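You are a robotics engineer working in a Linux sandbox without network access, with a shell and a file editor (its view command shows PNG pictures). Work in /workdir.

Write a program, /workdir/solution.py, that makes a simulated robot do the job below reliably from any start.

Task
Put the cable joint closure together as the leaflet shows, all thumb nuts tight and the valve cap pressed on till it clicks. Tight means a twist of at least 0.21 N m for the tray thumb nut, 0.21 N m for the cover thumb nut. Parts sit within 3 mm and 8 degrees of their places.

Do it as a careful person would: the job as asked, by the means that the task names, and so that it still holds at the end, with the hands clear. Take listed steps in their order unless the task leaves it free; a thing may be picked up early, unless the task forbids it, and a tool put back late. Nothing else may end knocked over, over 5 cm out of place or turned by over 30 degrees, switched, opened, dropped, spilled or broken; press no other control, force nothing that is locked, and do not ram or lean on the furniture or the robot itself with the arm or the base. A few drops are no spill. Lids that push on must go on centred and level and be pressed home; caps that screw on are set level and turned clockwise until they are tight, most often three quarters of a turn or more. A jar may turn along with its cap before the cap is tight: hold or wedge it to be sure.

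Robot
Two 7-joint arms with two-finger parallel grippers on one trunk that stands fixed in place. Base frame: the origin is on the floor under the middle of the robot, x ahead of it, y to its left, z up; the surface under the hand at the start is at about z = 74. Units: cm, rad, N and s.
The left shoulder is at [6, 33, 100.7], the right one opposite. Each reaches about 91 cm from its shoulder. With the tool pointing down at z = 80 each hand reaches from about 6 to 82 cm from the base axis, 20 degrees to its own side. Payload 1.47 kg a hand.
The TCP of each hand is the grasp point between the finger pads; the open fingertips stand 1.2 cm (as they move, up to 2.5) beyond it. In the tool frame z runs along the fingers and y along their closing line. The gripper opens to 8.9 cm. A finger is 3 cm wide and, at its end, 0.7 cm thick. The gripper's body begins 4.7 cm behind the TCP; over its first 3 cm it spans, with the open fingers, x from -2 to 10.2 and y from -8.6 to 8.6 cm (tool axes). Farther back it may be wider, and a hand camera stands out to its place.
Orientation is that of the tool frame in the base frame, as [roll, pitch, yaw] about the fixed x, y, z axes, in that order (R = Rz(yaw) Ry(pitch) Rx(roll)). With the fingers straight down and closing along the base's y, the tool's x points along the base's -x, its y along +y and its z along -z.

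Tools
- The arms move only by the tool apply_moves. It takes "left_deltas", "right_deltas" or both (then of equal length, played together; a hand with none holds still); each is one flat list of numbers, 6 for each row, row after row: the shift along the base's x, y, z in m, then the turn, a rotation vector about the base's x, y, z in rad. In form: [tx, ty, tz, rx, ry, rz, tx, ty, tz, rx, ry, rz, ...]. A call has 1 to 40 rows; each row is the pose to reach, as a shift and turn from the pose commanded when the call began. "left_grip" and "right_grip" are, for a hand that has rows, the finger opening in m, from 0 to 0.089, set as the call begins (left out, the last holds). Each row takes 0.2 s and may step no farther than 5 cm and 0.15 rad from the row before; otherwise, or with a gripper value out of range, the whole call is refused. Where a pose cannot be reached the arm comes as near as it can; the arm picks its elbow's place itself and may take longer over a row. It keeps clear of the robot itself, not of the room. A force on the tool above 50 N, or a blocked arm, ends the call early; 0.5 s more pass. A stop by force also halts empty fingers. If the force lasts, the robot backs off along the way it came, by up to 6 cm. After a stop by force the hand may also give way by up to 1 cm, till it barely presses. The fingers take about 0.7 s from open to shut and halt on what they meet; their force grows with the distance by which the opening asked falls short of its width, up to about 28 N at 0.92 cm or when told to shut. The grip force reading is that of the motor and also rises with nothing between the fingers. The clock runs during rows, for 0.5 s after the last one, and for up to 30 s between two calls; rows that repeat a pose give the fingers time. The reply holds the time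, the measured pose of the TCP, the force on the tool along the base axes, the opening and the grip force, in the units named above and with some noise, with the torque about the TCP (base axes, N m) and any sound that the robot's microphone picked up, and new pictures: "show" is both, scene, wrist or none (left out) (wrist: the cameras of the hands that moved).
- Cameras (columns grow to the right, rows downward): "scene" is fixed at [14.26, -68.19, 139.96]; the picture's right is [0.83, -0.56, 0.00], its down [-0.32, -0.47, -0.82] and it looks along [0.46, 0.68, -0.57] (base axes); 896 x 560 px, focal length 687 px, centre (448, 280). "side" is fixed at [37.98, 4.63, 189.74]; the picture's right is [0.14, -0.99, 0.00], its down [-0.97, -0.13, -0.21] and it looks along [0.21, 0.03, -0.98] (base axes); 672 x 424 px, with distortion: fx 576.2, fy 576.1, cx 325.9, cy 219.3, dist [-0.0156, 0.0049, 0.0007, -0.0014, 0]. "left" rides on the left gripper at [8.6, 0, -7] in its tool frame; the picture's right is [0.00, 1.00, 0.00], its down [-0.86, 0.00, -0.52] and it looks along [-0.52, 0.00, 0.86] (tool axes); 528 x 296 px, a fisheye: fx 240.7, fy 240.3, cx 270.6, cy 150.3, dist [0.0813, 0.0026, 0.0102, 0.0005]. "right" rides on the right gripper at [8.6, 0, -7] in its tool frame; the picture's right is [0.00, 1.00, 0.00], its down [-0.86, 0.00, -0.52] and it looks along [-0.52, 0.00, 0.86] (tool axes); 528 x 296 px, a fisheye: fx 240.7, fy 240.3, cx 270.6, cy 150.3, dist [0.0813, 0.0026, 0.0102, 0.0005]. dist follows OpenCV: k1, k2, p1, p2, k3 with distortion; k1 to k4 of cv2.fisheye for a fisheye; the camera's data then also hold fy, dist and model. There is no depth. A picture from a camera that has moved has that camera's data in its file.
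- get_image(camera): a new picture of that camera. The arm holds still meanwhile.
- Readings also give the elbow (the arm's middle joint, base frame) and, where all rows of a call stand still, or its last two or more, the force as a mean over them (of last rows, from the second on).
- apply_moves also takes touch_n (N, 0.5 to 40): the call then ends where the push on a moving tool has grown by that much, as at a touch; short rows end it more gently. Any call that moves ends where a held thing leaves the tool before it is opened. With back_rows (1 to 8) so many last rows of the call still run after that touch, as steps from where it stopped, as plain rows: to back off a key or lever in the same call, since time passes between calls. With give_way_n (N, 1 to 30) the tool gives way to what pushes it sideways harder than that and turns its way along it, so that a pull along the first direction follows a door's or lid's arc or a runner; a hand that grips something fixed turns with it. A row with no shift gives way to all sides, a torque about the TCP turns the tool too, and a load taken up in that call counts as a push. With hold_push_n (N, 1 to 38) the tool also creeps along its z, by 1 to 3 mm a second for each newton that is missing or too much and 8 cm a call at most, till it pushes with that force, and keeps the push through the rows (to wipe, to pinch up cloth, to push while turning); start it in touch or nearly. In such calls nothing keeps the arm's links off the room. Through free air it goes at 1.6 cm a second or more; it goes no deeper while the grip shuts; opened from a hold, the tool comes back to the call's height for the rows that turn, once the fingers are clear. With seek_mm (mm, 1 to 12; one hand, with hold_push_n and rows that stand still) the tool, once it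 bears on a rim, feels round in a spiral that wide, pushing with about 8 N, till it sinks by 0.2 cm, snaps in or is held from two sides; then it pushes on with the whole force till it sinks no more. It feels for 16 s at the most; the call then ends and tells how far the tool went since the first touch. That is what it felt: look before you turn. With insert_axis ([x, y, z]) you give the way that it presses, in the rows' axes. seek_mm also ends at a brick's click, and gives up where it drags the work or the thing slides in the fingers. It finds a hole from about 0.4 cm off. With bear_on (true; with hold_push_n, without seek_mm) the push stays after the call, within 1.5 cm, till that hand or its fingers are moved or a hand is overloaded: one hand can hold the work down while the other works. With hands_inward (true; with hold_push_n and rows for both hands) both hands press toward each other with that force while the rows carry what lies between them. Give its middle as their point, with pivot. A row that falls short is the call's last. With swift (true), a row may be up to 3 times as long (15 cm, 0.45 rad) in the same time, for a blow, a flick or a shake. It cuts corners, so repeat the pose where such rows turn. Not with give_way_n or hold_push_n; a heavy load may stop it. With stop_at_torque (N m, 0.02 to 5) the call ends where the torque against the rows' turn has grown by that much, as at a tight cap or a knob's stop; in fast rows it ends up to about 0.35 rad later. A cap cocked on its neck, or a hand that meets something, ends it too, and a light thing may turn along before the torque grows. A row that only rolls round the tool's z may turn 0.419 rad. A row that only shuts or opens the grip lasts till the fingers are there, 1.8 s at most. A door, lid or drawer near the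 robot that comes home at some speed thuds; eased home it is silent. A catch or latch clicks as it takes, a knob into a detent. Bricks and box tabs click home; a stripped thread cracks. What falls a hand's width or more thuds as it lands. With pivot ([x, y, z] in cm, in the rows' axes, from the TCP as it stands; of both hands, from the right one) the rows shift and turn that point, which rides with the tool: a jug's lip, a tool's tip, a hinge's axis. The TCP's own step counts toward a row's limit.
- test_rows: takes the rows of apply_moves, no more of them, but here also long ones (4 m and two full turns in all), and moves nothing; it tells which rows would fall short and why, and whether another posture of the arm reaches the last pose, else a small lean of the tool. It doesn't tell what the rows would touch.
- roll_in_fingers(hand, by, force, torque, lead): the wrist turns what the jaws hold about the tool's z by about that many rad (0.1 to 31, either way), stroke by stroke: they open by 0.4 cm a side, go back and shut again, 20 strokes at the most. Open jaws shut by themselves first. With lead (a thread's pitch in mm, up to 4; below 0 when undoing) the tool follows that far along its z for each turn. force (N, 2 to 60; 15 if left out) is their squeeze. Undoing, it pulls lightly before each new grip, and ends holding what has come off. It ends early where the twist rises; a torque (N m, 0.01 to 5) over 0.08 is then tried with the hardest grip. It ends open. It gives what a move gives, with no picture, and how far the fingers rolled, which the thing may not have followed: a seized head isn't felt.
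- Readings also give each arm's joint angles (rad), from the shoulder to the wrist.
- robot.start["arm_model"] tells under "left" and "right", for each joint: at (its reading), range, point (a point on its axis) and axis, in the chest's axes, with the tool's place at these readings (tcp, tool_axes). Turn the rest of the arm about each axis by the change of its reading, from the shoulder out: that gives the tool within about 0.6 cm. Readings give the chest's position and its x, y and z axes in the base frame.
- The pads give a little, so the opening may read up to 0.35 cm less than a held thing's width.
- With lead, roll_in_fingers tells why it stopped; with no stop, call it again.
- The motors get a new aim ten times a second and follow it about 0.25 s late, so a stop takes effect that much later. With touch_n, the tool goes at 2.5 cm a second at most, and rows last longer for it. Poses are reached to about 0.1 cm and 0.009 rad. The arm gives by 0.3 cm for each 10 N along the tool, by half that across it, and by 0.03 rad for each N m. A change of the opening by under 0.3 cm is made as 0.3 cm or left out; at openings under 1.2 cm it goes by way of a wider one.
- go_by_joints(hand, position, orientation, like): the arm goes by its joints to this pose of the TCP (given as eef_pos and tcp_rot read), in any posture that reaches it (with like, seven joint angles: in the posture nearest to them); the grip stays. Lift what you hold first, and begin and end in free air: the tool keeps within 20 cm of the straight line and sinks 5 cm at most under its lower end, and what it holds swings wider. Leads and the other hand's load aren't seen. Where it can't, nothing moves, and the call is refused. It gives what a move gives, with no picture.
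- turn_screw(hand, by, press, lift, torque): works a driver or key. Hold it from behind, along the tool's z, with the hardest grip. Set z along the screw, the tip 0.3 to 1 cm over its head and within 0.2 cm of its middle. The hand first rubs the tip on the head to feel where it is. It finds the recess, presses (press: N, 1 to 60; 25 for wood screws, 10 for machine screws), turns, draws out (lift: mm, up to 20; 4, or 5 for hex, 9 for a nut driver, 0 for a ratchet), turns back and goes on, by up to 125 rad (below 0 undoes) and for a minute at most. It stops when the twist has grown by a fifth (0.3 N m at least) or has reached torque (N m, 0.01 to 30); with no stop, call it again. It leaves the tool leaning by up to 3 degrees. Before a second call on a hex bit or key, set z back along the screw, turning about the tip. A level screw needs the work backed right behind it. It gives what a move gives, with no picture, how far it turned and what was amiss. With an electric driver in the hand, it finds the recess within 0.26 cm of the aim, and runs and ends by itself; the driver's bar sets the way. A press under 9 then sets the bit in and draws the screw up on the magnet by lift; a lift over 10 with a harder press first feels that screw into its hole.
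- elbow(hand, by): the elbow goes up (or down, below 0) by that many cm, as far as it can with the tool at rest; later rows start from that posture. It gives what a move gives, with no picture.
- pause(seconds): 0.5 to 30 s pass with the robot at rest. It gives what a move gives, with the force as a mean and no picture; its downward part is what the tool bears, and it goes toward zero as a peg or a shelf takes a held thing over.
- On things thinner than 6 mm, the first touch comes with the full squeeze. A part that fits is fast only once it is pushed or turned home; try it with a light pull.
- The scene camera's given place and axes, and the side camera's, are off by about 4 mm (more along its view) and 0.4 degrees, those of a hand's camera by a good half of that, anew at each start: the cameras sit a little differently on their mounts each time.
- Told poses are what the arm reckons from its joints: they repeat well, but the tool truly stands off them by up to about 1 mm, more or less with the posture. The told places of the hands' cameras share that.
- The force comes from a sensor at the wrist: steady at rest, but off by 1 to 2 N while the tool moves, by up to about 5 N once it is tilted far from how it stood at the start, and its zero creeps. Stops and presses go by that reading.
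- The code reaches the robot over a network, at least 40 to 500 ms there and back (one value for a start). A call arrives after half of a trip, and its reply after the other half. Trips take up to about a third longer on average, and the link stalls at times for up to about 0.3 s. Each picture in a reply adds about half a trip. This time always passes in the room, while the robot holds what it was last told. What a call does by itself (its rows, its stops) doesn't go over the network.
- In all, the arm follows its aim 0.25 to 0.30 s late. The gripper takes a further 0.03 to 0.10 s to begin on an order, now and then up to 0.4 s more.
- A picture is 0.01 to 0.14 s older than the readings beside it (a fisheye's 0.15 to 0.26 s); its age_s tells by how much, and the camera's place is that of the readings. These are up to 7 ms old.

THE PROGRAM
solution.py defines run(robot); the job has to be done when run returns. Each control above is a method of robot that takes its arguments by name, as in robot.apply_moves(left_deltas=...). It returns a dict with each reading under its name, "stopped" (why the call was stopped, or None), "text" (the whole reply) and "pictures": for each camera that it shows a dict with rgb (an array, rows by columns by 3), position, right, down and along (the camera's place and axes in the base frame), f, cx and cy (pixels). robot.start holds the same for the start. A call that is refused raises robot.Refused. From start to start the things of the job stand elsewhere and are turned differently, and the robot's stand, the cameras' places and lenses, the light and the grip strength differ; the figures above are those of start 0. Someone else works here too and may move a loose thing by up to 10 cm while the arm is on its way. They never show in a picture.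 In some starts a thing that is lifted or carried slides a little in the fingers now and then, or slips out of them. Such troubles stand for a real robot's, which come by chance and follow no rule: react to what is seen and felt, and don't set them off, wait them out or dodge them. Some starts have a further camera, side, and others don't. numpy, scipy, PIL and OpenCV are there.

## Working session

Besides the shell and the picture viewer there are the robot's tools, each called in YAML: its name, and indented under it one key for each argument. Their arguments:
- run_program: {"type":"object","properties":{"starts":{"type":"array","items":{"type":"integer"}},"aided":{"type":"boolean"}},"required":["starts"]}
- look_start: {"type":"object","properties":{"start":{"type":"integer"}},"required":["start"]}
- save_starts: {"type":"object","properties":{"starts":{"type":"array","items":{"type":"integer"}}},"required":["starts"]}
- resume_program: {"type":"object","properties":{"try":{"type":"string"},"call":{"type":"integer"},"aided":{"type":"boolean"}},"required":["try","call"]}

Start 0 reads:
time_s: 0.0
left_eef_pos: [44.52, 32.76, 103.12]
left_tcp_rot: [-3.142, -0.002, 3.142]
left_contact_force: [0.0, 0.0, 0.0]
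left_wrist_torque: [0.0, 0.0, 0.0]
left_width: 8.89
left_finger_force: 0.0
left_joint angles: [-0.942, -0.476, 0.782, 2.162, 0.339, 1.344, 2.841]
left_elbow: [3.11, 22.61, 128.49]
right_eef_pos: [38.0, -9.43, 110.27]
right_tcp_rot: [3.142, 0.0, -3.141]
right_contact_force: [0.0, 0.0, 0.0]
right_wrist_torque: [0.0, 0.0, 0.0]
right_width: 8.89
right_finger_force: 0.1
right_joint angles: [0.813, -0.271, -0.15, 1.929, -0.04, 1.48, -2.47]
right_elbow: [4.6, -35.59, 130.3]
chest position: [-0.0, -0.0, 100.69]
chest axes: [[1.0, 0.0, 0.0], [0.0, 1.0, 0.0], [0.0, 0.0, 1.0]]
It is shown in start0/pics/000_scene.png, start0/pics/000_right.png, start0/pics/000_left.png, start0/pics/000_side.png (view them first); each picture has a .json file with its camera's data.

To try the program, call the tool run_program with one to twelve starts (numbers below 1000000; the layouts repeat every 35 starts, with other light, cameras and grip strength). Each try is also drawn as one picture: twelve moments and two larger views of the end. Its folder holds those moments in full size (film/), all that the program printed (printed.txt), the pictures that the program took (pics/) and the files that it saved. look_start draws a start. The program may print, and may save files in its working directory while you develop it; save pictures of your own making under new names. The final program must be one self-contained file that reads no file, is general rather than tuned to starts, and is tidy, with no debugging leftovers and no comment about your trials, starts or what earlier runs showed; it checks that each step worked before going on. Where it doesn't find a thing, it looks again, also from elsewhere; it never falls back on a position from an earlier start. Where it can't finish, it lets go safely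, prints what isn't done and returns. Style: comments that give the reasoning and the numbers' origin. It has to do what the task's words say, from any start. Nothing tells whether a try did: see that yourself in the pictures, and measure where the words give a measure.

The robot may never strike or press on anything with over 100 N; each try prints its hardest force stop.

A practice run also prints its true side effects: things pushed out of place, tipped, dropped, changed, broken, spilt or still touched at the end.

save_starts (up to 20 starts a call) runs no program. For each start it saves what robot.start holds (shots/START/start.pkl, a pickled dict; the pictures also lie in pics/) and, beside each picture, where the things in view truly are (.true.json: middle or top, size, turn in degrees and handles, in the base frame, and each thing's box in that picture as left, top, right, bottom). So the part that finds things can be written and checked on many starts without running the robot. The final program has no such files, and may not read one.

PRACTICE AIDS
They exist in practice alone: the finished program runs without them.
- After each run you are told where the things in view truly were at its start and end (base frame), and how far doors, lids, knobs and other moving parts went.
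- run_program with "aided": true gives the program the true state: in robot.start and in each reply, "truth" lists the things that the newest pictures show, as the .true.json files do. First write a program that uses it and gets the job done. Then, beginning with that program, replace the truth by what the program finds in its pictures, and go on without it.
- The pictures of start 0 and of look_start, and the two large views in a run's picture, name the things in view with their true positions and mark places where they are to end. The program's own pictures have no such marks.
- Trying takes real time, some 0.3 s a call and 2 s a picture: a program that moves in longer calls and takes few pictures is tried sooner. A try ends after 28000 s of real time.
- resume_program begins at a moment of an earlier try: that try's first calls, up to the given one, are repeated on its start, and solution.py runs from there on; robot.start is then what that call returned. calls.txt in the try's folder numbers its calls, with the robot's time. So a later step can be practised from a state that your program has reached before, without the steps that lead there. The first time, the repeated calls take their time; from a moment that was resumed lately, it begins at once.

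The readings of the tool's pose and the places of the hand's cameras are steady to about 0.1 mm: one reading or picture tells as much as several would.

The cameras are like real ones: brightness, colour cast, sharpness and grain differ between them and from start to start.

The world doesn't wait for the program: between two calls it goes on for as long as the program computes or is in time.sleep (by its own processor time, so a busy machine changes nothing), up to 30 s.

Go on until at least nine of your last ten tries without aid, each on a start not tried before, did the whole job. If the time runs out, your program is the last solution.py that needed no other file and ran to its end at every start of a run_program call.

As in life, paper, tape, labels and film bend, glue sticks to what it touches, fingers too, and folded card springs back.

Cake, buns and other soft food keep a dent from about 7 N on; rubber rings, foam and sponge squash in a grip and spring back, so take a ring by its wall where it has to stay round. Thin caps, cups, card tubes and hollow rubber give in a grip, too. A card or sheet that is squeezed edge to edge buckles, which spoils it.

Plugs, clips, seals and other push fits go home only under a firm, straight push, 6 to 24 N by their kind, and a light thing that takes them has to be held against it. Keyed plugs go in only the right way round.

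```bash
cd /workdir; ls -laR . | head -50; cat start0/pics/*.json; nproc; free -g; python3 -V
```

```text
.:
total 16
drwxr-xr-x  4 agent agent 4096 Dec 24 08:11 .
drwxr-xr-x 22 root  root  4096 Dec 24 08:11 ..
drwxr-xr-x  2 agent agent 4096 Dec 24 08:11 pics
drwxr-xr-x  3 agent agent 4096 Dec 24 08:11 start0

./pics:
total 8
drwxr-xr-x 2 agent agent 4096 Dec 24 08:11 .
drwxr-xr-x 4 agent agent 4096 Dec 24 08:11 ..

./start0:
total 12
drwxr-xr-x 3 agent agent 4096 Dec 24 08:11 .
drwxr-xr-x 4 agent agent 4096 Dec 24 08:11 ..
drwxr-xr-x 2 agent agent 4096 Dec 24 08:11 pics

./start0/pics:
total 1584
drwxr-xr-x 2 agent agent   4096 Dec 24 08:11 .
drwxr-xr-x 3 agent agent   4096 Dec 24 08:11 ..
-rw-r--r-- 1 agent agent    270 Jan  1  1970 000_left.json
-rw-r--r-- 1 agent agent 234272 Jan  1  1970 000_left.png
-rw-r--r-- 1 agent agent    263 Jan  1  1970 000_right.json
-rw-r--r-- 1 agent agent 250538 Jan  1  1970 000_right.png
-rw-r--r-- 1 agent agent    197 Jan  1  1970 000_scene.json
-rw-r--r-- 1 agent agent 690709 Jan  1  1970 000_scene.png
-rw-r--r-- 1 agent agent    273 Jan  1  1970 000_side.json
-rw-r--r-- 1 agent agent 410456 Jan  1  1970 000_side.png
{"position": [35.95, 32.81, 110.19], "right": [0.0015, 1.0, -0.0005], "down": [0.8567, -0.0011, 0.5159], "along": [0.5159, -0.0012, -0.8567], "f": 240.7, "cx": 270.6, "cy": 150.3, "fy": 240.3, "dist": [0.0813, 0.0026, 0.0102, 0.0005], "model": "fisheye", "age_s": 0.175}{"position": [29.43, -9.36, 117.26], "right": [0.0014, 1.0, 0.001], "down": [0.856, -0.0016, 0.517], "along": [0.517, 0.0001, -0.856], "f": 240.7, "cx": 270.6, "cy": 150.3, "fy": 240.3, "dist": [0.0813, 0.0026, 0.0102, 0.0005], "model": "fisheye", "age_s": 0.199}{"position": [14.26, -68.19, 139.96], "right": [0.8272, -0.5619, 0.0], "down": [-0.3222, -0.4744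, -0.8192], "along": [0.4603, 0.6777, -0.5735], "f": 687.3, "cx": 448.0, "cy": 280.0, "age_s": 0.019}{"position": [37.98, 4.63, 189.74], "right": [0.1351, -0.9908, 0.0], "down": [-0.9685, -0.1321, -0.2109], "along": [0.209, 0.0285, -0.9775], "f": 576.2, "cx": 325.9, "cy": 219.3, "fy": 576.1, "dist": [-0.0156, 0.0049, 0.0007, -0.0014, 0], "model": "radial", "age_s": 0.042}2
               total        used        free      shared  buff/cache   available
Mem:               3           0           3           0           0           3
Swap:              0           0           0
Python 3.13.15
```

View /workdir/start0/pics/000_scene.png

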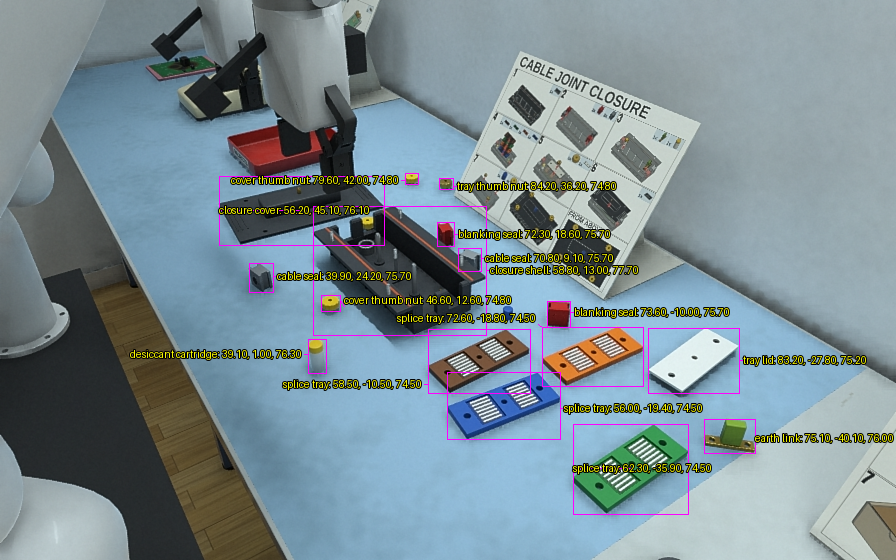

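View /workdir/start0/pics/000_right.png

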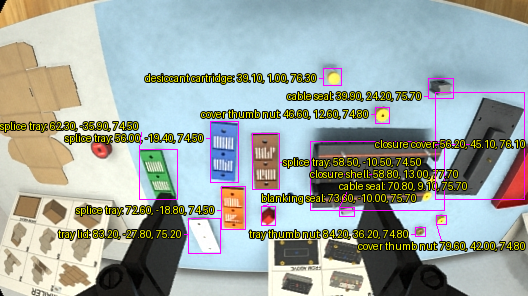

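View /workdir/start0/pics/000_left.png

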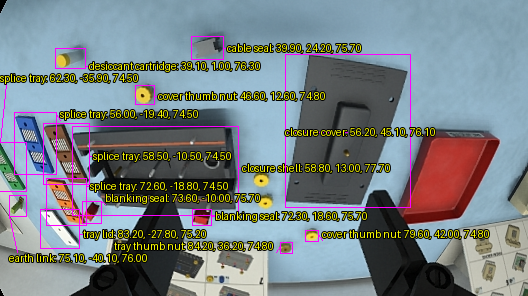

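View /workdir/start0/pics/000_side.png

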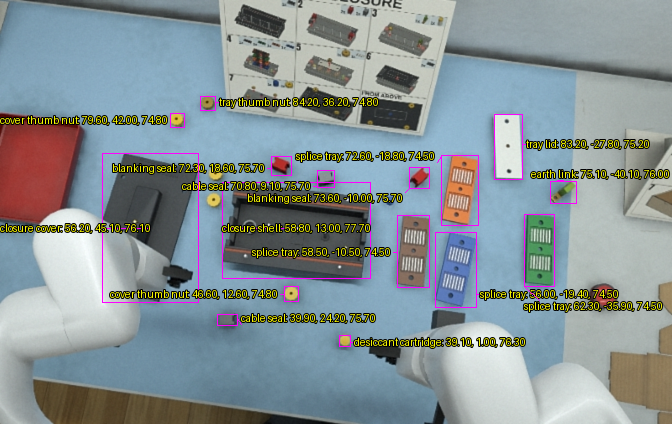

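save_starts:
  starts: [0,1,2,3,4,5,6,7,8,9,10,11,12,13,14,15,16,17,18,19]

```text
shots/0: start.pkl, pics/000_scene.true.json, pics/000_right.true.json, pics/000_left.true.json, pics/000_side.true.json
shots/1: start.pkl, pics/000_scene.true.json, pics/000_right.true.json, pics/000_left.true.json, pics/000_side.true.json
shots/2: start.pkl, pics/000_scene.true.json, pics/000_right.true.json, pics/000_left.true.json, pics/000_side.true.json
shots/3: start.pkl, pics/000_scene.true.json, pics/000_right.true.json, pics/000_left.true.json, pics/000_side.true.json
shots/4: start.pkl, pics/000_scene.true.json, pics/000_right.true.json, pics/000_left.true.json, pics/000_side.true.json
shots/5: start.pkl, pics/000_scene.true.json, pics/000_right.true.json, pics/000_left.true.json, pics/000_side.true.json
shots/6: start.pkl, pics/000_scene.true.json, pics/000_right.true.json, pics/000_left.true.json, pics/000_side.true.json
shots/7: start.pkl, pics/000_scene.true.json, pics/000_right.true.json, pics/000_left.true.json, pics/000_side.true.json
shots/8: start.pkl, pics/000_scene.true.json, pics/000_right.true.json, pics/000_left.true.json, pics/000_side.true.json
shots/9: start.pkl, pics/000_scene.true.json, pics/000_right.true.json, pics/000_left.true.json, pics/000_side.true.json
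shots/10: start.pkl, pics/000_scene.true.json, pics/000_right.true.json, pics/000_left.true.json, pics/000_side.true.json
shots/11: start.pkl, pics/000_scene.true.json, pics/000_right.true.json, pics/000_left.true.json, pics/000_side.true.json
shots/12: start.pkl, pics/000_scene.true.json, pics/000_right.true.json, pics/000_left.true.json, pics/000_side.true.json
shots/13: start.pkl, pics/000_scene.true.json, pics/000_right.true.json, pics/000_left.true.json, pics/000_side.true.json
shots/14: start.pkl, pics/000_scene.true.json, pics/000_right.true.json, pics/000_left.true.json, pics/000_side.true.json
shots/15: start.pkl, pics/000_scene.true.json, pics/000_right.true.json, pics/000_left.true.json, pics/000_side.true.json
shots/16: start.pkl, pics/000_scene.true.json, pics/000_right.true.json, pics/000_left.true.json, pics/000_side.true.json
shots/17: start.pkl, pics/000_scene.true.json, pics/000_right.true.json, pics/000_left.true.json, pics/000_side.true.json
shots/18: start.pkl, pics/000_scene.true.json, pics/000_right.true.json, pics/000_left.true.json, pics/000_side.true.json
shots/19: start.pkl, pics/000_scene.true.json, pics/000_right.true.json, pics/000_left.true.json, pics/000_side.true.json
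```

save_starts:
  starts: [20,21,22,23,24,25,26,27,28,29,30,31,32,33,34,35,36,37,38,39]

```text
shots/20: start.pkl, pics/000_scene.true.json, pics/000_right.true.json, pics/000_left.true.json, pics/000_side.true.json
shots/21: start.pkl, pics/000_scene.true.json, pics/000_right.true.json, pics/000_left.true.json, pics/000_side.true.json
shots/22: start.pkl, pics/000_scene.true.json, pics/000_right.true.json, pics/000_left.true.json, pics/000_side.true.json
shots/23: start.pkl, pics/000_scene.true.json, pics/000_right.true.json, pics/000_left.true.json, pics/000_side.true.json
shots/24: start.pkl, pics/000_scene.true.json, pics/000_right.true.json, pics/000_left.true.json, pics/000_side.true.json
shots/25: start.pkl, pics/000_scene.true.json, pics/000_right.true.json, pics/000_left.true.json, pics/000_side.true.json
shots/26: start.pkl, pics/000_scene.true.json, pics/000_right.true.json, pics/000_left.true.json, pics/000_side.true.json
shots/27: start.pkl, pics/000_scene.true.json, pics/000_right.true.json, pics/000_left.true.json, pics/000_side.true.json
shots/28: start.pkl, pics/000_scene.true.json, pics/000_right.true.json, pics/000_left.true.json, pics/000_side.true.json
shots/29: start.pkl, pics/000_scene.true.json, pics/000_right.true.json, pics/000_left.true.json, pics/000_side.true.json
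shots/30: start.pkl, pics/000_scene.true.json, pics/000_right.true.json, pics/000_left.true.json, pics/000_side.true.json
shots/31: start.pkl, pics/000_scene.true.json, pics/000_right.true.json, pics/000_left.true.json, pics/000_side.true.json
shots/32: start.pkl, pics/000_scene.true.json, pics/000_right.true.json, pics/000_left.true.json, pics/000_side.true.json
shots/33: start.pkl, pics/000_scene.true.json, pics/000_right.true.json, pics/000_left.true.json, pics/000_side.true.json
shots/34: start.pkl, pics/000_scene.true.json, pics/000_right.true.json, pics/000_left.true.json, pics/000_side.true.json
shots/35: start.pkl, pics/000_scene.true.json, pics/000_right.true.json, pics/000_left.true.json, pics/000_side.true.json
shots/36: start.pkl, pics/000_scene.true.json, pics/000_right.true.json, pics/000_left.true.json, pics/000_side.true.json
shots/37: start.pkl, pics/000_scene.true.json, pics/000_right.true.json, pics/000_left.true.json, pics/000_side.true.json
shots/38: start.pkl, pics/000_scene.true.json, pics/000_right.true.json, pics/000_left.true.json, pics/000_side.true.json
shots/39: start.pkl, pics/000_scene.true.json, pics/000_right.true.json, pics/000_left.true.json, pics/000_side.true.json
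```

```bash
cd /workdir; ls shots/0 shots/0/pics; for c in scene side; do cat shots/0/pics/000_$c.true.json; echo; echo; done; python3 -c "
import pickle
d=pickle.load(open('shots/0/start.pkl','rb'))
for k,v in d.items():
    if k=='pictures':
        for c,p in v.items(): print(c,{a:(b if a!='rgb' else b.shape) for a,b in p.items()})
    else: print(k,repr(v))
"; pip list 2>/dev/null; which gcc g++ cc clang
```

```text
shots/0:
pics
start.pkl

shots/0/pics:
000_left.json
000_left.png
000_left.true.json
000_right.json
000_right.png
000_right.true.json
000_scene.json
000_scene.png
000_scene.true.json
000_side.json
000_side.png
000_side.true.json
{"time_s": 0.0, "things": [{"name": "closure shell", "centre": [58.8, 13.0, 77.7], "size": [27.0, 16.0, 7.5], "yaw": -89.0, "tilt": 0, "foot_top_z": [74.0, 81.5], "box": [313, 206, 486, 335]}, {"name": "cable seal", "centre": [39.9, 24.2, 75.7], "size": [2.0, 3.2, 3.3], "yaw": 11.0, "tilt": 0, "foot_top_z": [74.0, 77.3], "box": [249, 263, 273, 292]}, {"name": "blanking seal", "centre": [73.6, -10.0, 75.7], "size": [2.0, 3.2, 3.3], "yaw": 50.0, "tilt": 0, "foot_top_z": [74.0, 77.3], "box": [547, 301, 570, 327]}, {"name": "blanking seal", "centre": [72.3, 18.6, 75.7], "size": [2.0, 3.2, 3.3], "yaw": 164.0, "tilt": 0, "foot_top_z": [74.0, 77.3], "box": [437, 222, 454, 246]}, {"name": "cable seal", "centre": [70.8, 9.1, 75.7], "size": [2.0, 3.2, 3.3], "yaw": -159.0, "tilt": 0, "foot_top_z": [74.0, 77.3], "box": [458, 248, 481, 271]}, {"name": "desiccant cartridge", "centre": [39.1, 1.0, 76.3], "size": [2.0, 2.0, 4.6], "yaw": -39.0, "tilt": 0, "foot_top_z": [74.0, 78.6], "box": [308, 339, 326, 373]}, {"name": "earth link", "centre": [75.1, -40.1, 76.0], "size": [1.4, 5.8, 4.0], "yaw": -135.0, "tilt": 0, "foot_top_z": [74.0, 78.0], "box":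 [704, 419, 755, 453]}, {"name": "splice tray", "centre": [56.0, -19.4, 74.5], "size": [14.0, 5.4, 1.0], "yaw": -7.0, "tilt": 0, "foot_top_z": [74.0, 75.0], "box": [447, 372, 560, 439]}, {"name": "splice tray", "centre": [72.6, -18.8, 74.5], "size": [14.0, 5.4, 1.0], "yaw": -4.0, "tilt": 0, "foot_top_z": [74.0, 75.0], "box": [542, 327, 643, 386]}, {"name": "splice tray", "centre": [62.3, -35.9, 74.5], "size": [14.0, 5.4, 1.0], "yaw": -178.0, "tilt": 0, "foot_top_z": [74.0, 75.0], "box": [573, 424, 688, 514]}, {"name": "splice tray", "centre": [58.5, -10.5, 74.5], "size": [14.0, 5.4, 1.0], "yaw": 1.0, "tilt": 0, "foot_top_z": [74.0, 75.0], "box": [428, 329, 530, 393]}, {"name": "tray lid", "centre": [83.2, -27.8, 75.2], "size": [14.0, 5.4, 0.4], "yaw": 6.0, "tilt": 0, "foot_top_z": [75.0, 75.4], "box": [648, 328, 739, 393]}, {"name": "closure cover", "centre": [56.2, 45.1, 76.1], "size": [28.0, 16.0, 4.3], "yaw": -6.0, "tilt": 0, "foot_top_z": [74.0, 78.3], "box": [219, 176, 384, 245]}, {"name": "tray thumb nut", "centre": [84.2, 36.2, 74.8], "size": [2.8, 2.8, 1.6], "yaw": 105.0, "tilt": 0, "foot_top_z": [74.0, 75.6], "box": [439, 178, 453, 189]}, {"name": "cover thumb nut", "centre": [46.6, 12.6, 74.8], "size": [2.8, 2.8, 1.6], "yaw": -43.0, "tilt": 0, "foot_top_z": [74.0, 75.6], "box": [321, 295, 340, 311]}, {"name": "cover thumb nut", "centre": [79.6, 42.0, 74.8], "size": [2.8, 2.8, 1.6], "yaw": -49.0, "tilt": 0, "foot_top_z": [74.0, 75.6], "box": [405, 173, 418, 184]}]}

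{"time_s": 0.0, "things": [{"name": "closure shell", "centre": [58.8, 13.0, 77.7], "size": [27.0, 16.0, 7.5], "yaw": -89.0, "tilt": 0, "foot_top_z": [74.0, 81.5], "box": [222, 182, 370, 278]}, {"name": "cable seal", "centre": [39.9, 24.2, 75.7], "size": [2.0, 3.2, 3.3], "yaw": 11.0, "tilt": 0, "foot_top_z": [74.0, 77.3], "box": [217, 314, 237, 325]}, {"name": "blanking seal", "centre": [73.6, -10.0, 75.7], "size": [2.0, 3.2, 3.3], "yaw": 50.0, "tilt": 0, "foot_top_z": [74.0, 77.3], "box": [409, 167, 429, 188]}, {"name": "blanking seal", "centre": [72.3, 18.6, 75.7], "size": [2.0, 3.2, 3.3], "yaw": 164.0, "tilt": 0, "foot_top_z": [74.0, 77.3], "box": [271, 156, 291, 175]}, {"name": "cable seal", "centre": [70.8, 9.1, 75.7], "size": [2.0, 3.2, 3.3], "yaw": -159.0, "tilt": 0, "foot_top_z": [74.0, 77.3], "box": [317, 170, 334, 187]}, {"name": "desiccant cartridge", "centre": [39.1, 1.0, 76.3], "size": [2.0, 2.0, 4.6], "yaw": -39.0, "tilt": 0, "foot_top_z": [74.0, 78.6], "box": [339, 335, 350, 346]}, {"name": "earth link", "centre": [75.1, -40.1, 76.0], "size": [1.4, 5.8, 4.0], "yaw": -135.0, "tilt": 0, "foot_top_z": [74.0, 78.0], "box": [550, 181, 576, 203]}, {"name": "splice tray", "centre": [56.0, -19.4, 74.5], "size": [14.0, 5.4, 1.0], "yaw": -7.0, "tilt": 0, "foot_top_z": [74.0, 75.0], "box": [435, 232, 476, 307]}, {"name": "splice tray", "centre": [72.6, -18.8, 74.5], "size": [14.0, 5.4, 1.0], "yaw": -4.0, "tilt": 0, "foot_top_z": [74.0, 75.0], "box": [441, 155, 478, 225]}, {"name": "splice tray", "centre": [62.3, -35.9, 74.5], "size": [14.0, 5.4, 1.0], "yaw": -178.0, "tilt": 0, "foot_top_z": [74.0, 75.0], "box": [524, 214, 554, 286]}, {"name": "splice tray", "centre": [58.5, -10.5, 74.5], "size": [14.0, 5.4, 1.0], "yaw": 1.0, "tilt": 0, "foot_top_z": [74.0, 75.0], "box":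 [397, 215, 429, 287]}, {"name": "tray lid", "centre": [83.2, -27.8, 75.2], "size": [14.0, 5.4, 0.4], "yaw": 6.0, "tilt": 0, "foot_top_z": [75.0, 75.4], "box": [494, 114, 522, 179]}, {"name": "closure cover", "centre": [56.2, 45.1, 76.1], "size": [28.0, 16.0, 4.3], "yaw": -6.0, "tilt": 0, "foot_top_z": [74.0, 78.3], "box": [102, 153, 198, 302]}, {"name": "tray thumb nut", "centre": [84.2, 36.2, 74.8], "size": [2.8, 2.8, 1.6], "yaw": 105.0, "tilt": 0, "foot_top_z": [74.0, 75.6], "box": [200, 96, 215, 110]}, {"name": "cover thumb nut", "centre": [46.6, 12.6, 74.8], "size": [2.8, 2.8, 1.6], "yaw": -43.0, "tilt": 0, "foot_top_z": [74.0, 75.6], "box": [284, 286, 298, 301]}, {"name": "cover thumb nut", "centre": [79.6, 42.0, 74.8], "size": [2.8, 2.8, 1.6], "yaw": -49.0, "tilt": 0, "foot_top_z": [74.0, 75.6], "box": [170, 113, 184, 127]}]}

stopped None
text 'time_s: 0.0\nleft_eef_pos: [44.52, 32.76, 103.12]\nleft_tcp_rot: [-3.142, -0.002, 3.142]\nleft_contact_force: [0.0, 0.0, 0.0]\nleft_wrist_torque: [0.0, 0.0, 0.0]\nleft_width: 8.89\nleft_finger_force: 0.0\nleft_joint angles: [-0.942, -0.476, 0.782, 2.162, 0.339, 1.344, 2.841]\nleft_elbow: [3.11, 22.61, 128.49]\nright_eef_pos: [38.0, -9.43, 110.27]\nright_tcp_rot: [3.142, 0.0, -3.141]\nright_contact_force: [0.0, 0.0, 0.0]\nright_wrist_torque: [0.0, 0.0, 0.0]\nright_width: 8.89\nright_finger_force: 0.1\nright_joint angles: [0.813, -0.271, -0.15, 1.929, -0.04, 1.48, -2.47]\nright_elbow: [4.6, -35.59, 130.3]\nchest position: [-0.0, -0.0, 100.69]\nchest axes: [[1.0, 0.0, 0.0], [0.0, 1.0, 0.0], [0.0, 0.0, 1.0]]'
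time_s 0.0
left_eef_pos [44.52, 32.76, 103.12]
left_tcp_rot [-3.142, -0.002, 3.142]
left_contact_force [0.0, 0.0, 0.0]
left_wrist_torque [0.0, 0.0, 0.0]
left_width 8.89
left_finger_force 0.0
left_joint angles [-0.942, -0.476, 0.782, 2.162, 0.339, 1.344, 2.841]
left_elbow [3.11, 22.61, 128.49]
right_eef_pos [38.0, -9.43, 110.27]
right_tcp_rot [3.142, 0.0, -3.141]
right_contact_force [0.0, 0.0, 0.0]
right_wrist_torque [0.0, 0.0, 0.0]
right_width 8.89
right_finger_force 0.1
right_joint angles [0.813, -0.271, -0.15, 1.929, -0.04, 1.48, -2.47]
right_elbow [4.6, -35.59, 130.3]
chest position [-0.0, -0.0, 100.69]
chest axes [[1.0, 0.0, 0.0], [0.0, 1.0, 0.0], [0.0, 0.0, 1.0]]
scene {'position': array([ 14.26, -68.19, 139.96]), 'right': array([ 0.8272, -0.5619,  0.    ]), 'down': array([-0.3222, -0.4744, -0.8192]), 'along': array([ 0.4603,  0.6777, -0.5735]), 'f': 687.3, 'cx': 448.0, 'cy': 280.0, 'age_s': 0.019, 'rgb': (560, 896, 3)}
right {'position': array([ 29.43,  -9.36, 117.26]), 'right': array([0.0014, 1.    , 0.001 ]), 'down': array([ 0.856 , -0.0016,  0.517 ]), 'along': array([ 5.17e-01,  1.00e-04, -8.56e-01]), 'f': 240.7, 'cx': 270.6, 'cy': 150.3, 'fy': 240.3, 'dist': array([0.0813, 0.0026, 0.0102, 0.0005]), 'model': 'fisheye', 'age_s': 0.199, 'rgb': (296, 528, 3)}
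left {'position': array([ 35.95,  32.81, 110.19]), 'right': array([ 1.5e-03,  1.0e+00, -5.0e-04]), 'down': array([ 0.8567, -0.0011,  0.5159]), 'along': array([ 0.5159, -0.0012, -0.8567]), 'f': 240.7, 'cx': 270.6, 'cy': 150.3, 'fy': 240.3, 'dist': array([0.0813, 0.0026, 0.0102, 0.0005]), 'model': 'fisheye', 'age_s': 0.175, 'rgb': (296, 528, 3)}
side {'position': array([ 37.98,   4.63, 189.74]), 'right': array([ 0.1351, -0.9908,  0.    ]), 'down': array([-0.9685, -0.1321, -0.2109]), 'along': array([ 0.209 ,  0.0285, -0.9775]), 'f': 576.2, 'cx': 325.9, 'cy': 219.3, 'fy': 576.1, 'dist': array([-0.0156,  0.0049,  0.0007, -0.0014,  0.    ]), 'model': 'radial', 'age_s': 0.042, 'rgb': (424, 672, 3)}
arm_model {'left': {'at': [-0.943, -0.47595, 0.78156, 2.16316, 0.33824, 1.34355, 2.8414], 'range': [[-3.05433, 3.05433], [-2.02458, 2.05949], [-3.05433, 3.05433], [-0.05236, 3.15905], [-3.05433, 3.05433], [-1.65806, 3.10669], [-3.05433, 3.05433]], 'point': [[6.0, 33.0, 0.0], [6.0, 33.0, 0.0], [-1.88, 22.14, 26.04], [3.05, 22.64, 27.75], [37.27, 30.52, 27.11], [37.27, 30.52, 27.11], [44.52, 32.76, 17.41]], 'axis': [[0.0, 0.0, -1.0], [-0.8093, 0.5874, 0.0], [0.2691, 0.3708, -0.8889], [-0.2066, 0.9237, 0.3227], [-0.9307, -0.2873, 0.2265], [-0.2951, 0.9555, -0.0004], [0.001, 0.0008, 1.0]], 'slides': [False, False, False, False, False, False, False], 'tcp': [44.51, 32.74, 2.43], 'tool_axes': [[-1.0, 0.0006, 0.001], [0.0006, 1.0, -0.0008], [-0.001, -0.0008, -1.0]]}, 'right': {'at': [0.81315, -0.27105, -0.1501, 1.92911, -0.03979, 1.48021, -2.46912], 'range': [[-3.05433, 3.05433], [-2.02458, 2.05949], [-3.05433, 3.05433], [-0.05236, 3.15905], [-3.05433, 3.05433], [-1.65806, 3.10669], [-3.05433, 3.05433]], 'point': [[6.0, -33.0, 0.0], [6.0, -33.0, 0.0], [0.61, -38.7, 28.23], [4.62, -35.6, 29.62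], [32.05, -14.18, 34.25], [32.05, -14.18, 34.25], [38.0, -9.44, 24.55]], 'axis': [[0.0, 0.0, 1.0], [-0.7264, 0.6873, 0.0], [-0.184, -0.1945, 0.9635], [-0.6193, 0.7842, 0.04], [0.7794, 0.6201, -0.09], [-0.6226, 0.7826, 0.0003], [0.0002, 0.0006, -1.0]], 'slides': [False, False, False, False, False, False, False], 'tcp': [38.0, -9.43, 9.57], 'tool_axes': [[-1.0, 0.0005, -0.0002], [0.0005, 1.0, 0.0006], [0.0002, 0.0006, -1.0]]}}which: no gcc in (/usr/local/sbin:/usr/local/bin:/usr/sbin:/usr/bin:/sbin:/bin)
which: no g++ in (/usr/local/sbin:/usr/local/bin:/usr/sbin:/usr/bin:/sbin:/bin)
which: no cc in (/usr/local/sbin:/usr/local/bin:/usr/sbin:/usr/bin:/sbin:/bin)
which: no clang in (/usr/local/sbin:/usr/local/bin:/usr/sbin:/usr/bin:/sbin:/bin)
```

```bash
cd /workdir; python3 -c "
import numpy,scipy,cv2,PIL;print(numpy.__version__,scipy.__version__,cv2.__version__,PIL.__version__)
import pkgutil;print([m.name for m in pkgutil.iter_modules() if 'site-packages' in str(m.module_finder)])
"
mkdir -p v; cat > lay.py <<'E'
import json,glob,pickle,numpy as np
def things(s):
    T={}
    for f in glob.glob(f'/workdir/shots/{s}/pics/*.true.json'):
        for t in json.load(open(f))['things']:
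            T[(t['name'],tuple(t['centre']))]=t
    return sorted(T.values(),key=lambda t:t['name'])
def start(s): return pickle.load(open(f'/workdir/shots/{s}/start.pkl','rb'))
if __name__=='__main__':
  for s in range(40):
    d=start(s)
    T=things(s)
    sh=[t for t in T if t['name']=='closure shell'][0]
    cv=[t for t in T if t['name']=='closure cover'][0]
    print(s,len(T),list(d['pictures']),d['left_eef_pos'],d['right_eef_pos'],d['pictures']['scene']['position'],sh['centre'],sh['yaw'],sh['size'],cv['centre'],cv['yaw'])
E
python3 lay.py
```

```text
2.3.5 1.16.1 4.12.0 12.3.0
['OpenGL', 'PIL', 'absl', 'etils', 'fsspec', 'glfw', 'importlib_resources', 'mujoco', 'numpy', 'scipy', 'typing_extensions', 'zipp']
0 16 ['scene', 'right', 'left', 'side'] [44.52, 32.76, 103.12] [38.0, -9.43, 110.27] [ 14.26 -68.19 139.96] [58.8, 13.0, 77.7] -89.0 [27.0, 16.0, 7.5] [56.2, 45.1, 76.1] -6.0
1 16 ['scene', 'right', 'left', 'side'] [35.74, 15.99, 110.06] [43.87, -14.78, 105.85] [ 18.94 -76.82 162.94] [56.0, -4.0, 77.7] -90.0 [27.0, 16.0, 7.5] [58.6, 33.7, 76.1] 11.0
2 16 ['scene', 'right', 'left', 'side'] [42.65, 17.95, 102.13] [36.92, -13.03, 109.22] [   6.16 -109.83  176.2 ] [55.9, -4.4, 77.7] -90.0 [27.0, 16.0, 7.5] [64.0, 30.8, 76.1] -6.0
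3 16 ['scene', 'right', 'left', 'side'] [51.46, 41.8, 100.59] [45.96, -5.8, 100.5] [ 21.12 -67.11 158.04] [56.0, 6.0, 77.7] -90.0 [27.0, 16.0, 7.5] [61.5, 39.5, 76.1] 0.0
4 16 ['scene', 'right', 'left', 'side'] [38.91, 25.09, 107.71] [44.36, -13.08, 101.02] [ 27.81 -71.75 149.31] [56.0, 6.0, 77.7] -90.0 [27.0, 16.0, 7.5] [61.4, 35.2, 76.1] 5.0
5 16 ['scene', 'right', 'left', 'side'] [39.68, 23.87, 108.9] [38.53, -7.06, 105.98] [ 27.3  -60.64 165.81] [56.8, 14.2, 77.7] -91.0 [27.0, 16.0, 7.5] [42.6, 44.6, 76.1] -167.0
6 16 ['scene', 'right', 'left', 'side'] [35.9, 29.19, 109.69] [46.07, -4.3, 100.4] [ 75.45  78.08 150.71] [56.0, 6.0, 77.7] -90.0 [27.0, 16.0, 7.5] [70.7, 41.7, 76.1] 4.0
7 16 ['scene', 'right', 'left', 'side'] [44.93, 11.17, 103.32] [52.48, -30.96, 100.59] [ 14.04  93.   170.07] [54.7, -11.8, 77.7] -85.0 [27.0, 16.0, 7.5] [54.5, 26.6, 76.1] -21.0
8 16 ['scene', 'right', 'left', 'side'] [36.11, 28.96, 110.74] [46.25, -1.94, 108.53] [ 32.25  85.45 151.65] [57.1, 11.9, 77.7] -90.0 [27.0, 16.0, 7.5] [45.2, 45.2, 76.1] -6.0
9 16 ['scene', 'right', 'left', 'side'] [35.09, 17.31, 110.71] [44.87, -11.2, 101.14] [ 16.38  76.66 146.68] [56.5, 8.7, 77.7] -90.0 [27.0, 16.0, 7.5] [57.3, 44.6, 76.1] 4.0
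10 16 ['scene', 'right', 'left', 'side'] [37.11, 12.56, 110.8] [35.63, -16.18, 109.87] [   8.95 -106.27  176.95] [55.6, -9.2, 77.7] -91.0 [27.0, 16.0, 7.5] [69.7, 28.5, 76.1] 8.0
11 16 ['scene', 'right', 'left', 'side'] [43.2, 16.49, 101.64] [40.3, -22.8, 108.58] [ 67.48  46.93 173.56] [61.0, -9.0, 77.7] -90.0 [27.0, 16.0, 7.5] [47.8, 24.4, 76.1] 161.0
12 16 ['scene', 'right', 'left', 'side'] [39.61, 24.11, 108.85] [36.79, -13.4, 108.84] [  -7.58 -102.09  161.21] [56.0, -4.0, 77.7] -90.0 [27.0, 16.0, 7.5] [58.4, 35.4, 76.1] -3.0
13 16 ['scene', 'right', 'left', 'side'] [55.06, 30.75, 101.78] [44.11, -14.07, 99.84] [ 36.57 -85.11 141.69] [56.0, 1.0, 77.7] -90.0 [27.0, 16.0, 7.5] [61.7, 34.5, 76.1] -4.0
14 16 ['scene', 'right', 'left', 'side'] [57.33, 33.25, 101.73] [43.52, -15.81, 105.96] [ 22.98 -75.91 143.8 ] [61.0, 1.0, 77.7] -90.0 [27.0, 16.0, 7.5] [60.1, 36.1, 76.1] -6.0
15 16 ['scene', 'right', 'left', 'side'] [38.85, 25.11, 108.51] [45.1, -10.26, 100.93] [ 64.07  65.96 169.96] [57.4, 9.1, 77.7] -87.0 [27.0, 16.0, 7.5] [55.0, 44.7, 76.1] 0.0
16 16 ['scene', 'right', 'left', 'side'] [37.35, 11.75, 108.69] [46.69, -20.59, 100.33] [ 83.63  43.82 168.91] [56.0, -6.4, 77.7] -90.0 [27.0, 16.0, 7.5] [53.1, 30.2, 76.1] 9.0
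17 16 ['scene', 'right', 'left', 'side'] [41.17, 34.02, 103.15] [46.27, -1.95, 105.5] [ 78.4  -58.5  159.95] [56.0, 11.0, 77.7] -90.0 [27.0, 16.0, 7.5] [60.2, 47.9, 76.1] 10.0
18 16 ['scene', 'right', 'left', 'side'] [43.95, 14.44, 101.23] [39.35, -24.35, 107.79] [  20.62 -114.5   174.62] [62.7, -2.8, 77.7] -92.0 [27.0, 16.0, 7.5] [56.9, 33.2, 76.1] 179.0
19 16 ['scene', 'right', 'left', 'side'] [41.19, 33.96, 105.18] [38.06, -9.22, 107.52] [  9.2  -68.48 156.12] [54.1, 8.3, 77.7] 96.0 [27.0, 16.0, 7.5] [67.8, 42.9, 76.1] -169.0
20 16 ['scene', 'right', 'left', 'side'] [42.16, 19.1, 107.4] [35.94, -15.51, 110.7] [ 27.86 -85.77 144.88] [37.4, 1.1, 77.7] 150.0 [27.0, 16.0, 7.5] [68.7, 40.0, 76.1] 0.0
21 16 ['scene', 'right', 'left', 'side'] [44.74, 11.79, 104.94] [44.27, -30.75, 100.0] [ 71.73  62.38 156.05] [61.0, -9.0, 77.7] -90.0 [27.0, 16.0, 7.5] [75.8, 25.6, 76.1] 0.0
22 16 ['scene', 'right', 'left', 'side'] [43.31, 16.35, 101.35] [39.75, -23.71, 103.96] [ 12.21 -84.06 149.  ] [58.6, -8.6, 77.7] -89.0 [27.0, 16.0, 7.5] [62.5, 29.0, 76.1] 9.0
23 16 ['scene', 'right', 'left', 'side'] [54.28, 36.07, 102.84] [38.1, -8.77, 109.15] [  7.28  63.43 141.72] [45.5, 4.4, 77.7] -2.0 [27.0, 16.0, 7.5] [60.1, 30.6, 76.1] -2.0
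24 16 ['scene', 'right', 'left', 'side'] [35.39, 16.76, 109.44] [37.15, -12.42, 109.23] [ 24.73 -66.28 166.77] [56.0, -4.0, 77.7] -90.0 [27.0, 16.0, 7.5] [67.7, 30.5, 76.1] -1.0
25 16 ['scene', 'right', 'left', 'side'] [41.41, 20.59, 109.37] [45.04, -10.72, 100.88] [ 33.58  73.39 150.31] [59.5, -1.2, 77.7] -85.0 [27.0, 16.0, 7.5] [58.9, 38.3, 76.1] -3.0
26 16 ['scene', 'right', 'left', 'side'] [44.05, 14.11, 102.48] [42.17, -19.08, 105.18] [ 30.2  -88.46 155.01] [61.0, -4.0, 77.7] -90.0 [27.0, 16.0, 7.5] [73.2, 32.8, 76.1] 1.0
27 16 ['scene', 'right', 'left', 'side'] [44.27, 13.41, 105.94] [43.06, -16.92, 107.02] [ 34.23  71.2  143.91] [56.0, -9.0, 77.7] -90.0 [27.0, 16.0, 7.5] [53.7, 26.8, 76.1] -9.0
28 16 ['scene', 'right', 'left', 'side'] [36.19, 14.95, 109.22] [52.9, -27.22, 101.28] [ 81.47 105.65 171.61] [48.0, -0.9, 77.7] 175.0 [27.0, 16.0, 7.5] [57.9, 34.5, 76.1] -8.0
29 16 ['scene', 'right', 'left', 'side'] [43.18, 16.67, 103.09] [40.45, -22.43, 102.91] [ 29.53 -99.86 146.96] [55.3, -7.9, 77.7] -90.0 [27.0, 16.0, 7.5] [58.1, 26.4, 76.1] 168.0
30 16 ['scene', 'right', 'left', 'side'] [39.73, 23.74, 105.7] [44.51, -12.65, 105.57] [ 23.67 -77.77 140.75] [56.0, 1.0, 77.7] -90.0 [27.0, 16.0, 7.5] [73.5, 35.0, 76.1] 6.0
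31 16 ['scene', 'right', 'left', 'side'] [40.68, 22.21, 103.57] [43.11, -16.86, 103.5] [ 29.02 -74.45 153.77] [57.3, 5.1, 77.7] -85.0 [27.0, 16.0, 7.5] [61.1, 41.8, 76.1] 6.0
32 16 ['scene', 'right', 'left', 'side'] [34.53, 18.49, 110.6] [42.63, -18.03, 103.32] [ 24.93  56.38 165.93] [56.0, 1.0, 77.7] -90.0 [27.0, 16.0, 7.5] [68.4, 33.3, 76.1] 5.0
33 16 ['scene', 'right', 'left', 'side'] [38.85, 25.16, 107.2] [44.85, -11.59, 105.72] [ 34.36  80.12 157.12] [48.2, 2.5, 77.7] 179.0 [27.0, 16.0, 7.5] [68.0, 41.9, 76.1] 9.0
34 16 ['scene', 'right', 'left', 'side'] [43.25, 16.37, 107.2] [40.1, -23.08, 105.81] [ 13.16 -91.55 144.6 ] [56.0, -9.0, 77.7] -90.0 [27.0, 16.0, 7.5] [43.8, 25.2, 76.1] -1.0
35 16 ['scene', 'right', 'left', 'side'] [48.16, 37.38, 100.72] [48.38, -11.34, 103.98] [ 89.34  83.15 148.5 ] [58.8, 13.0, 77.7] -89.0 [27.0, 16.0, 7.5] [56.2, 45.1, 76.1] -6.0
36 16 ['scene', 'right', 'left', 'side'] [42.6, 18.12, 101.26] [42.46, -18.34, 106.14] [ 25.92 -94.54 142.45] [56.0, -4.0, 77.7] -90.0 [27.0, 16.0, 7.5] [58.6, 33.7, 76.1] 11.0
37 16 ['scene', 'right', 'left', 'side'] [47.73, 23.92, 100.27] [41.16, -21.22, 109.84] [  4.19 -87.24 142.13] [55.9, -4.4, 77.7] -90.0 [27.0, 16.0, 7.5] [64.0, 30.8, 76.1] -6.0
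38 16 ['scene', 'right', 'left', 'side'] [49.87, 42.14, 101.42] [52.02, -9.42, 103.04] [ 66.02 -76.59 152.65] [56.0, 6.0, 77.7] -90.0 [27.0, 16.0, 7.5] [61.5, 39.5, 76.1] 0.0
39 16 ['scene', 'right', 'left', 'side'] [43.7, 30.69, 105.95] [37.61, -10.9, 107.07] [ 25.94 -72.66 147.27] [56.0, 6.0, 77.7] -90.0 [27.0, 16.0, 7.5] [61.4, 35.2, 76.1] 5.0
```

```bash
cd /workdir; python3 -c "
import cv2
im=cv2.imread('shots/0/pics/000_scene.png')
cv2.imwrite('v/a.png',cv2.resize(im[40:310,440:720],None,fx=4,fy=4,interpolation=cv2.INTER_CUBIC))
cv2.imwrite('v/b.png',cv2.resize(im[160:520,200:780],None,fx=2.7,fy=2.7,interpolation=cv2.INTER_CUBIC))
"
```

```text
(no output)
```

View /workdir/v/a.png

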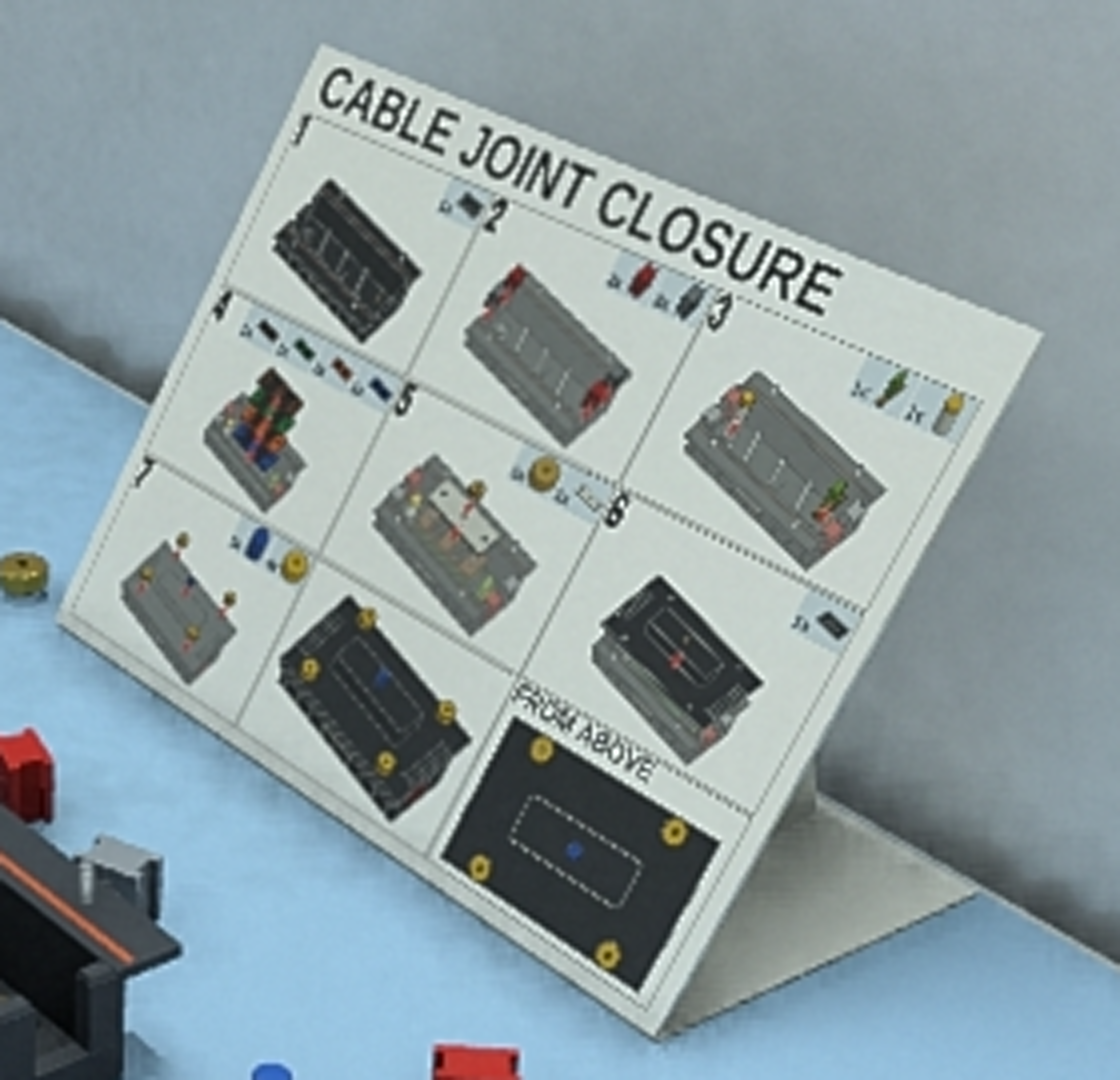

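View /workdir/v/b.png

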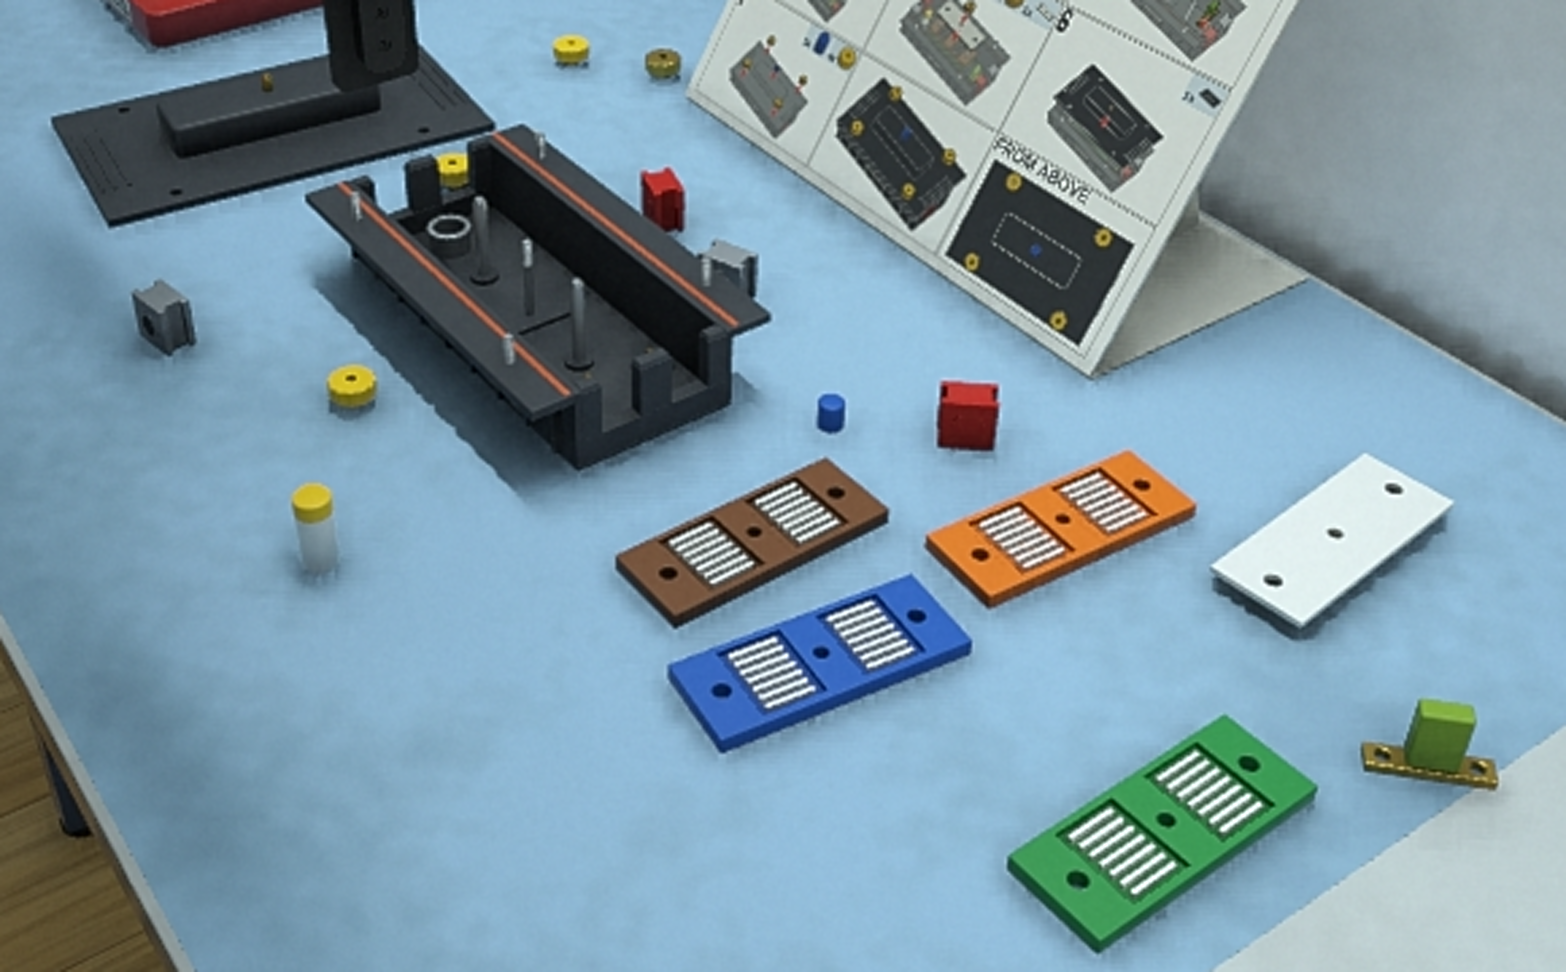

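```bash
cd /workdir; cat > mont.py <<'E'
import cv2,sys,numpy as np
def mont(ims,cols,out,labels=None,scale=1):
    ims=[cv2.resize(i,None,fx=scale,fy=scale,interpolation=cv2.INTER_AREA if scale<1 else cv2.INTER_CUBIC) if scale!=1 else i.copy() for i in ims]
    h=max(i.shape[0] for i in ims);w=max(i.shape[1] for i in ims)
    rows=(len(ims)+cols-1)//cols
    M=np.zeros((rows*h,cols*w,3),np.uint8)
    for k,i in enumerate(ims):
        if i.ndim==2: i=cv2.cvtColor(i,cv2.COLOR_GRAY2BGR)
        if labels: cv2.putText(i,str(labels[k]),(4,16),0,0.55,(0,0,255),2)
        M[k//cols*h:k//cols*h+i.shape[0],k%cols*w:k%cols*w+i.shape[1]]=i
    cv2.imwrite(out,M)
E
python3 -c "
from mont import *
for j,rng in enumerate([range(1,10),range(19,28)]):
  mont([cv2.imread(f'shots/{s}/pics/000_side.png') for s in rng],3,f'v/m{j}.png',list(rng))
"
```

```text
(no output)
```

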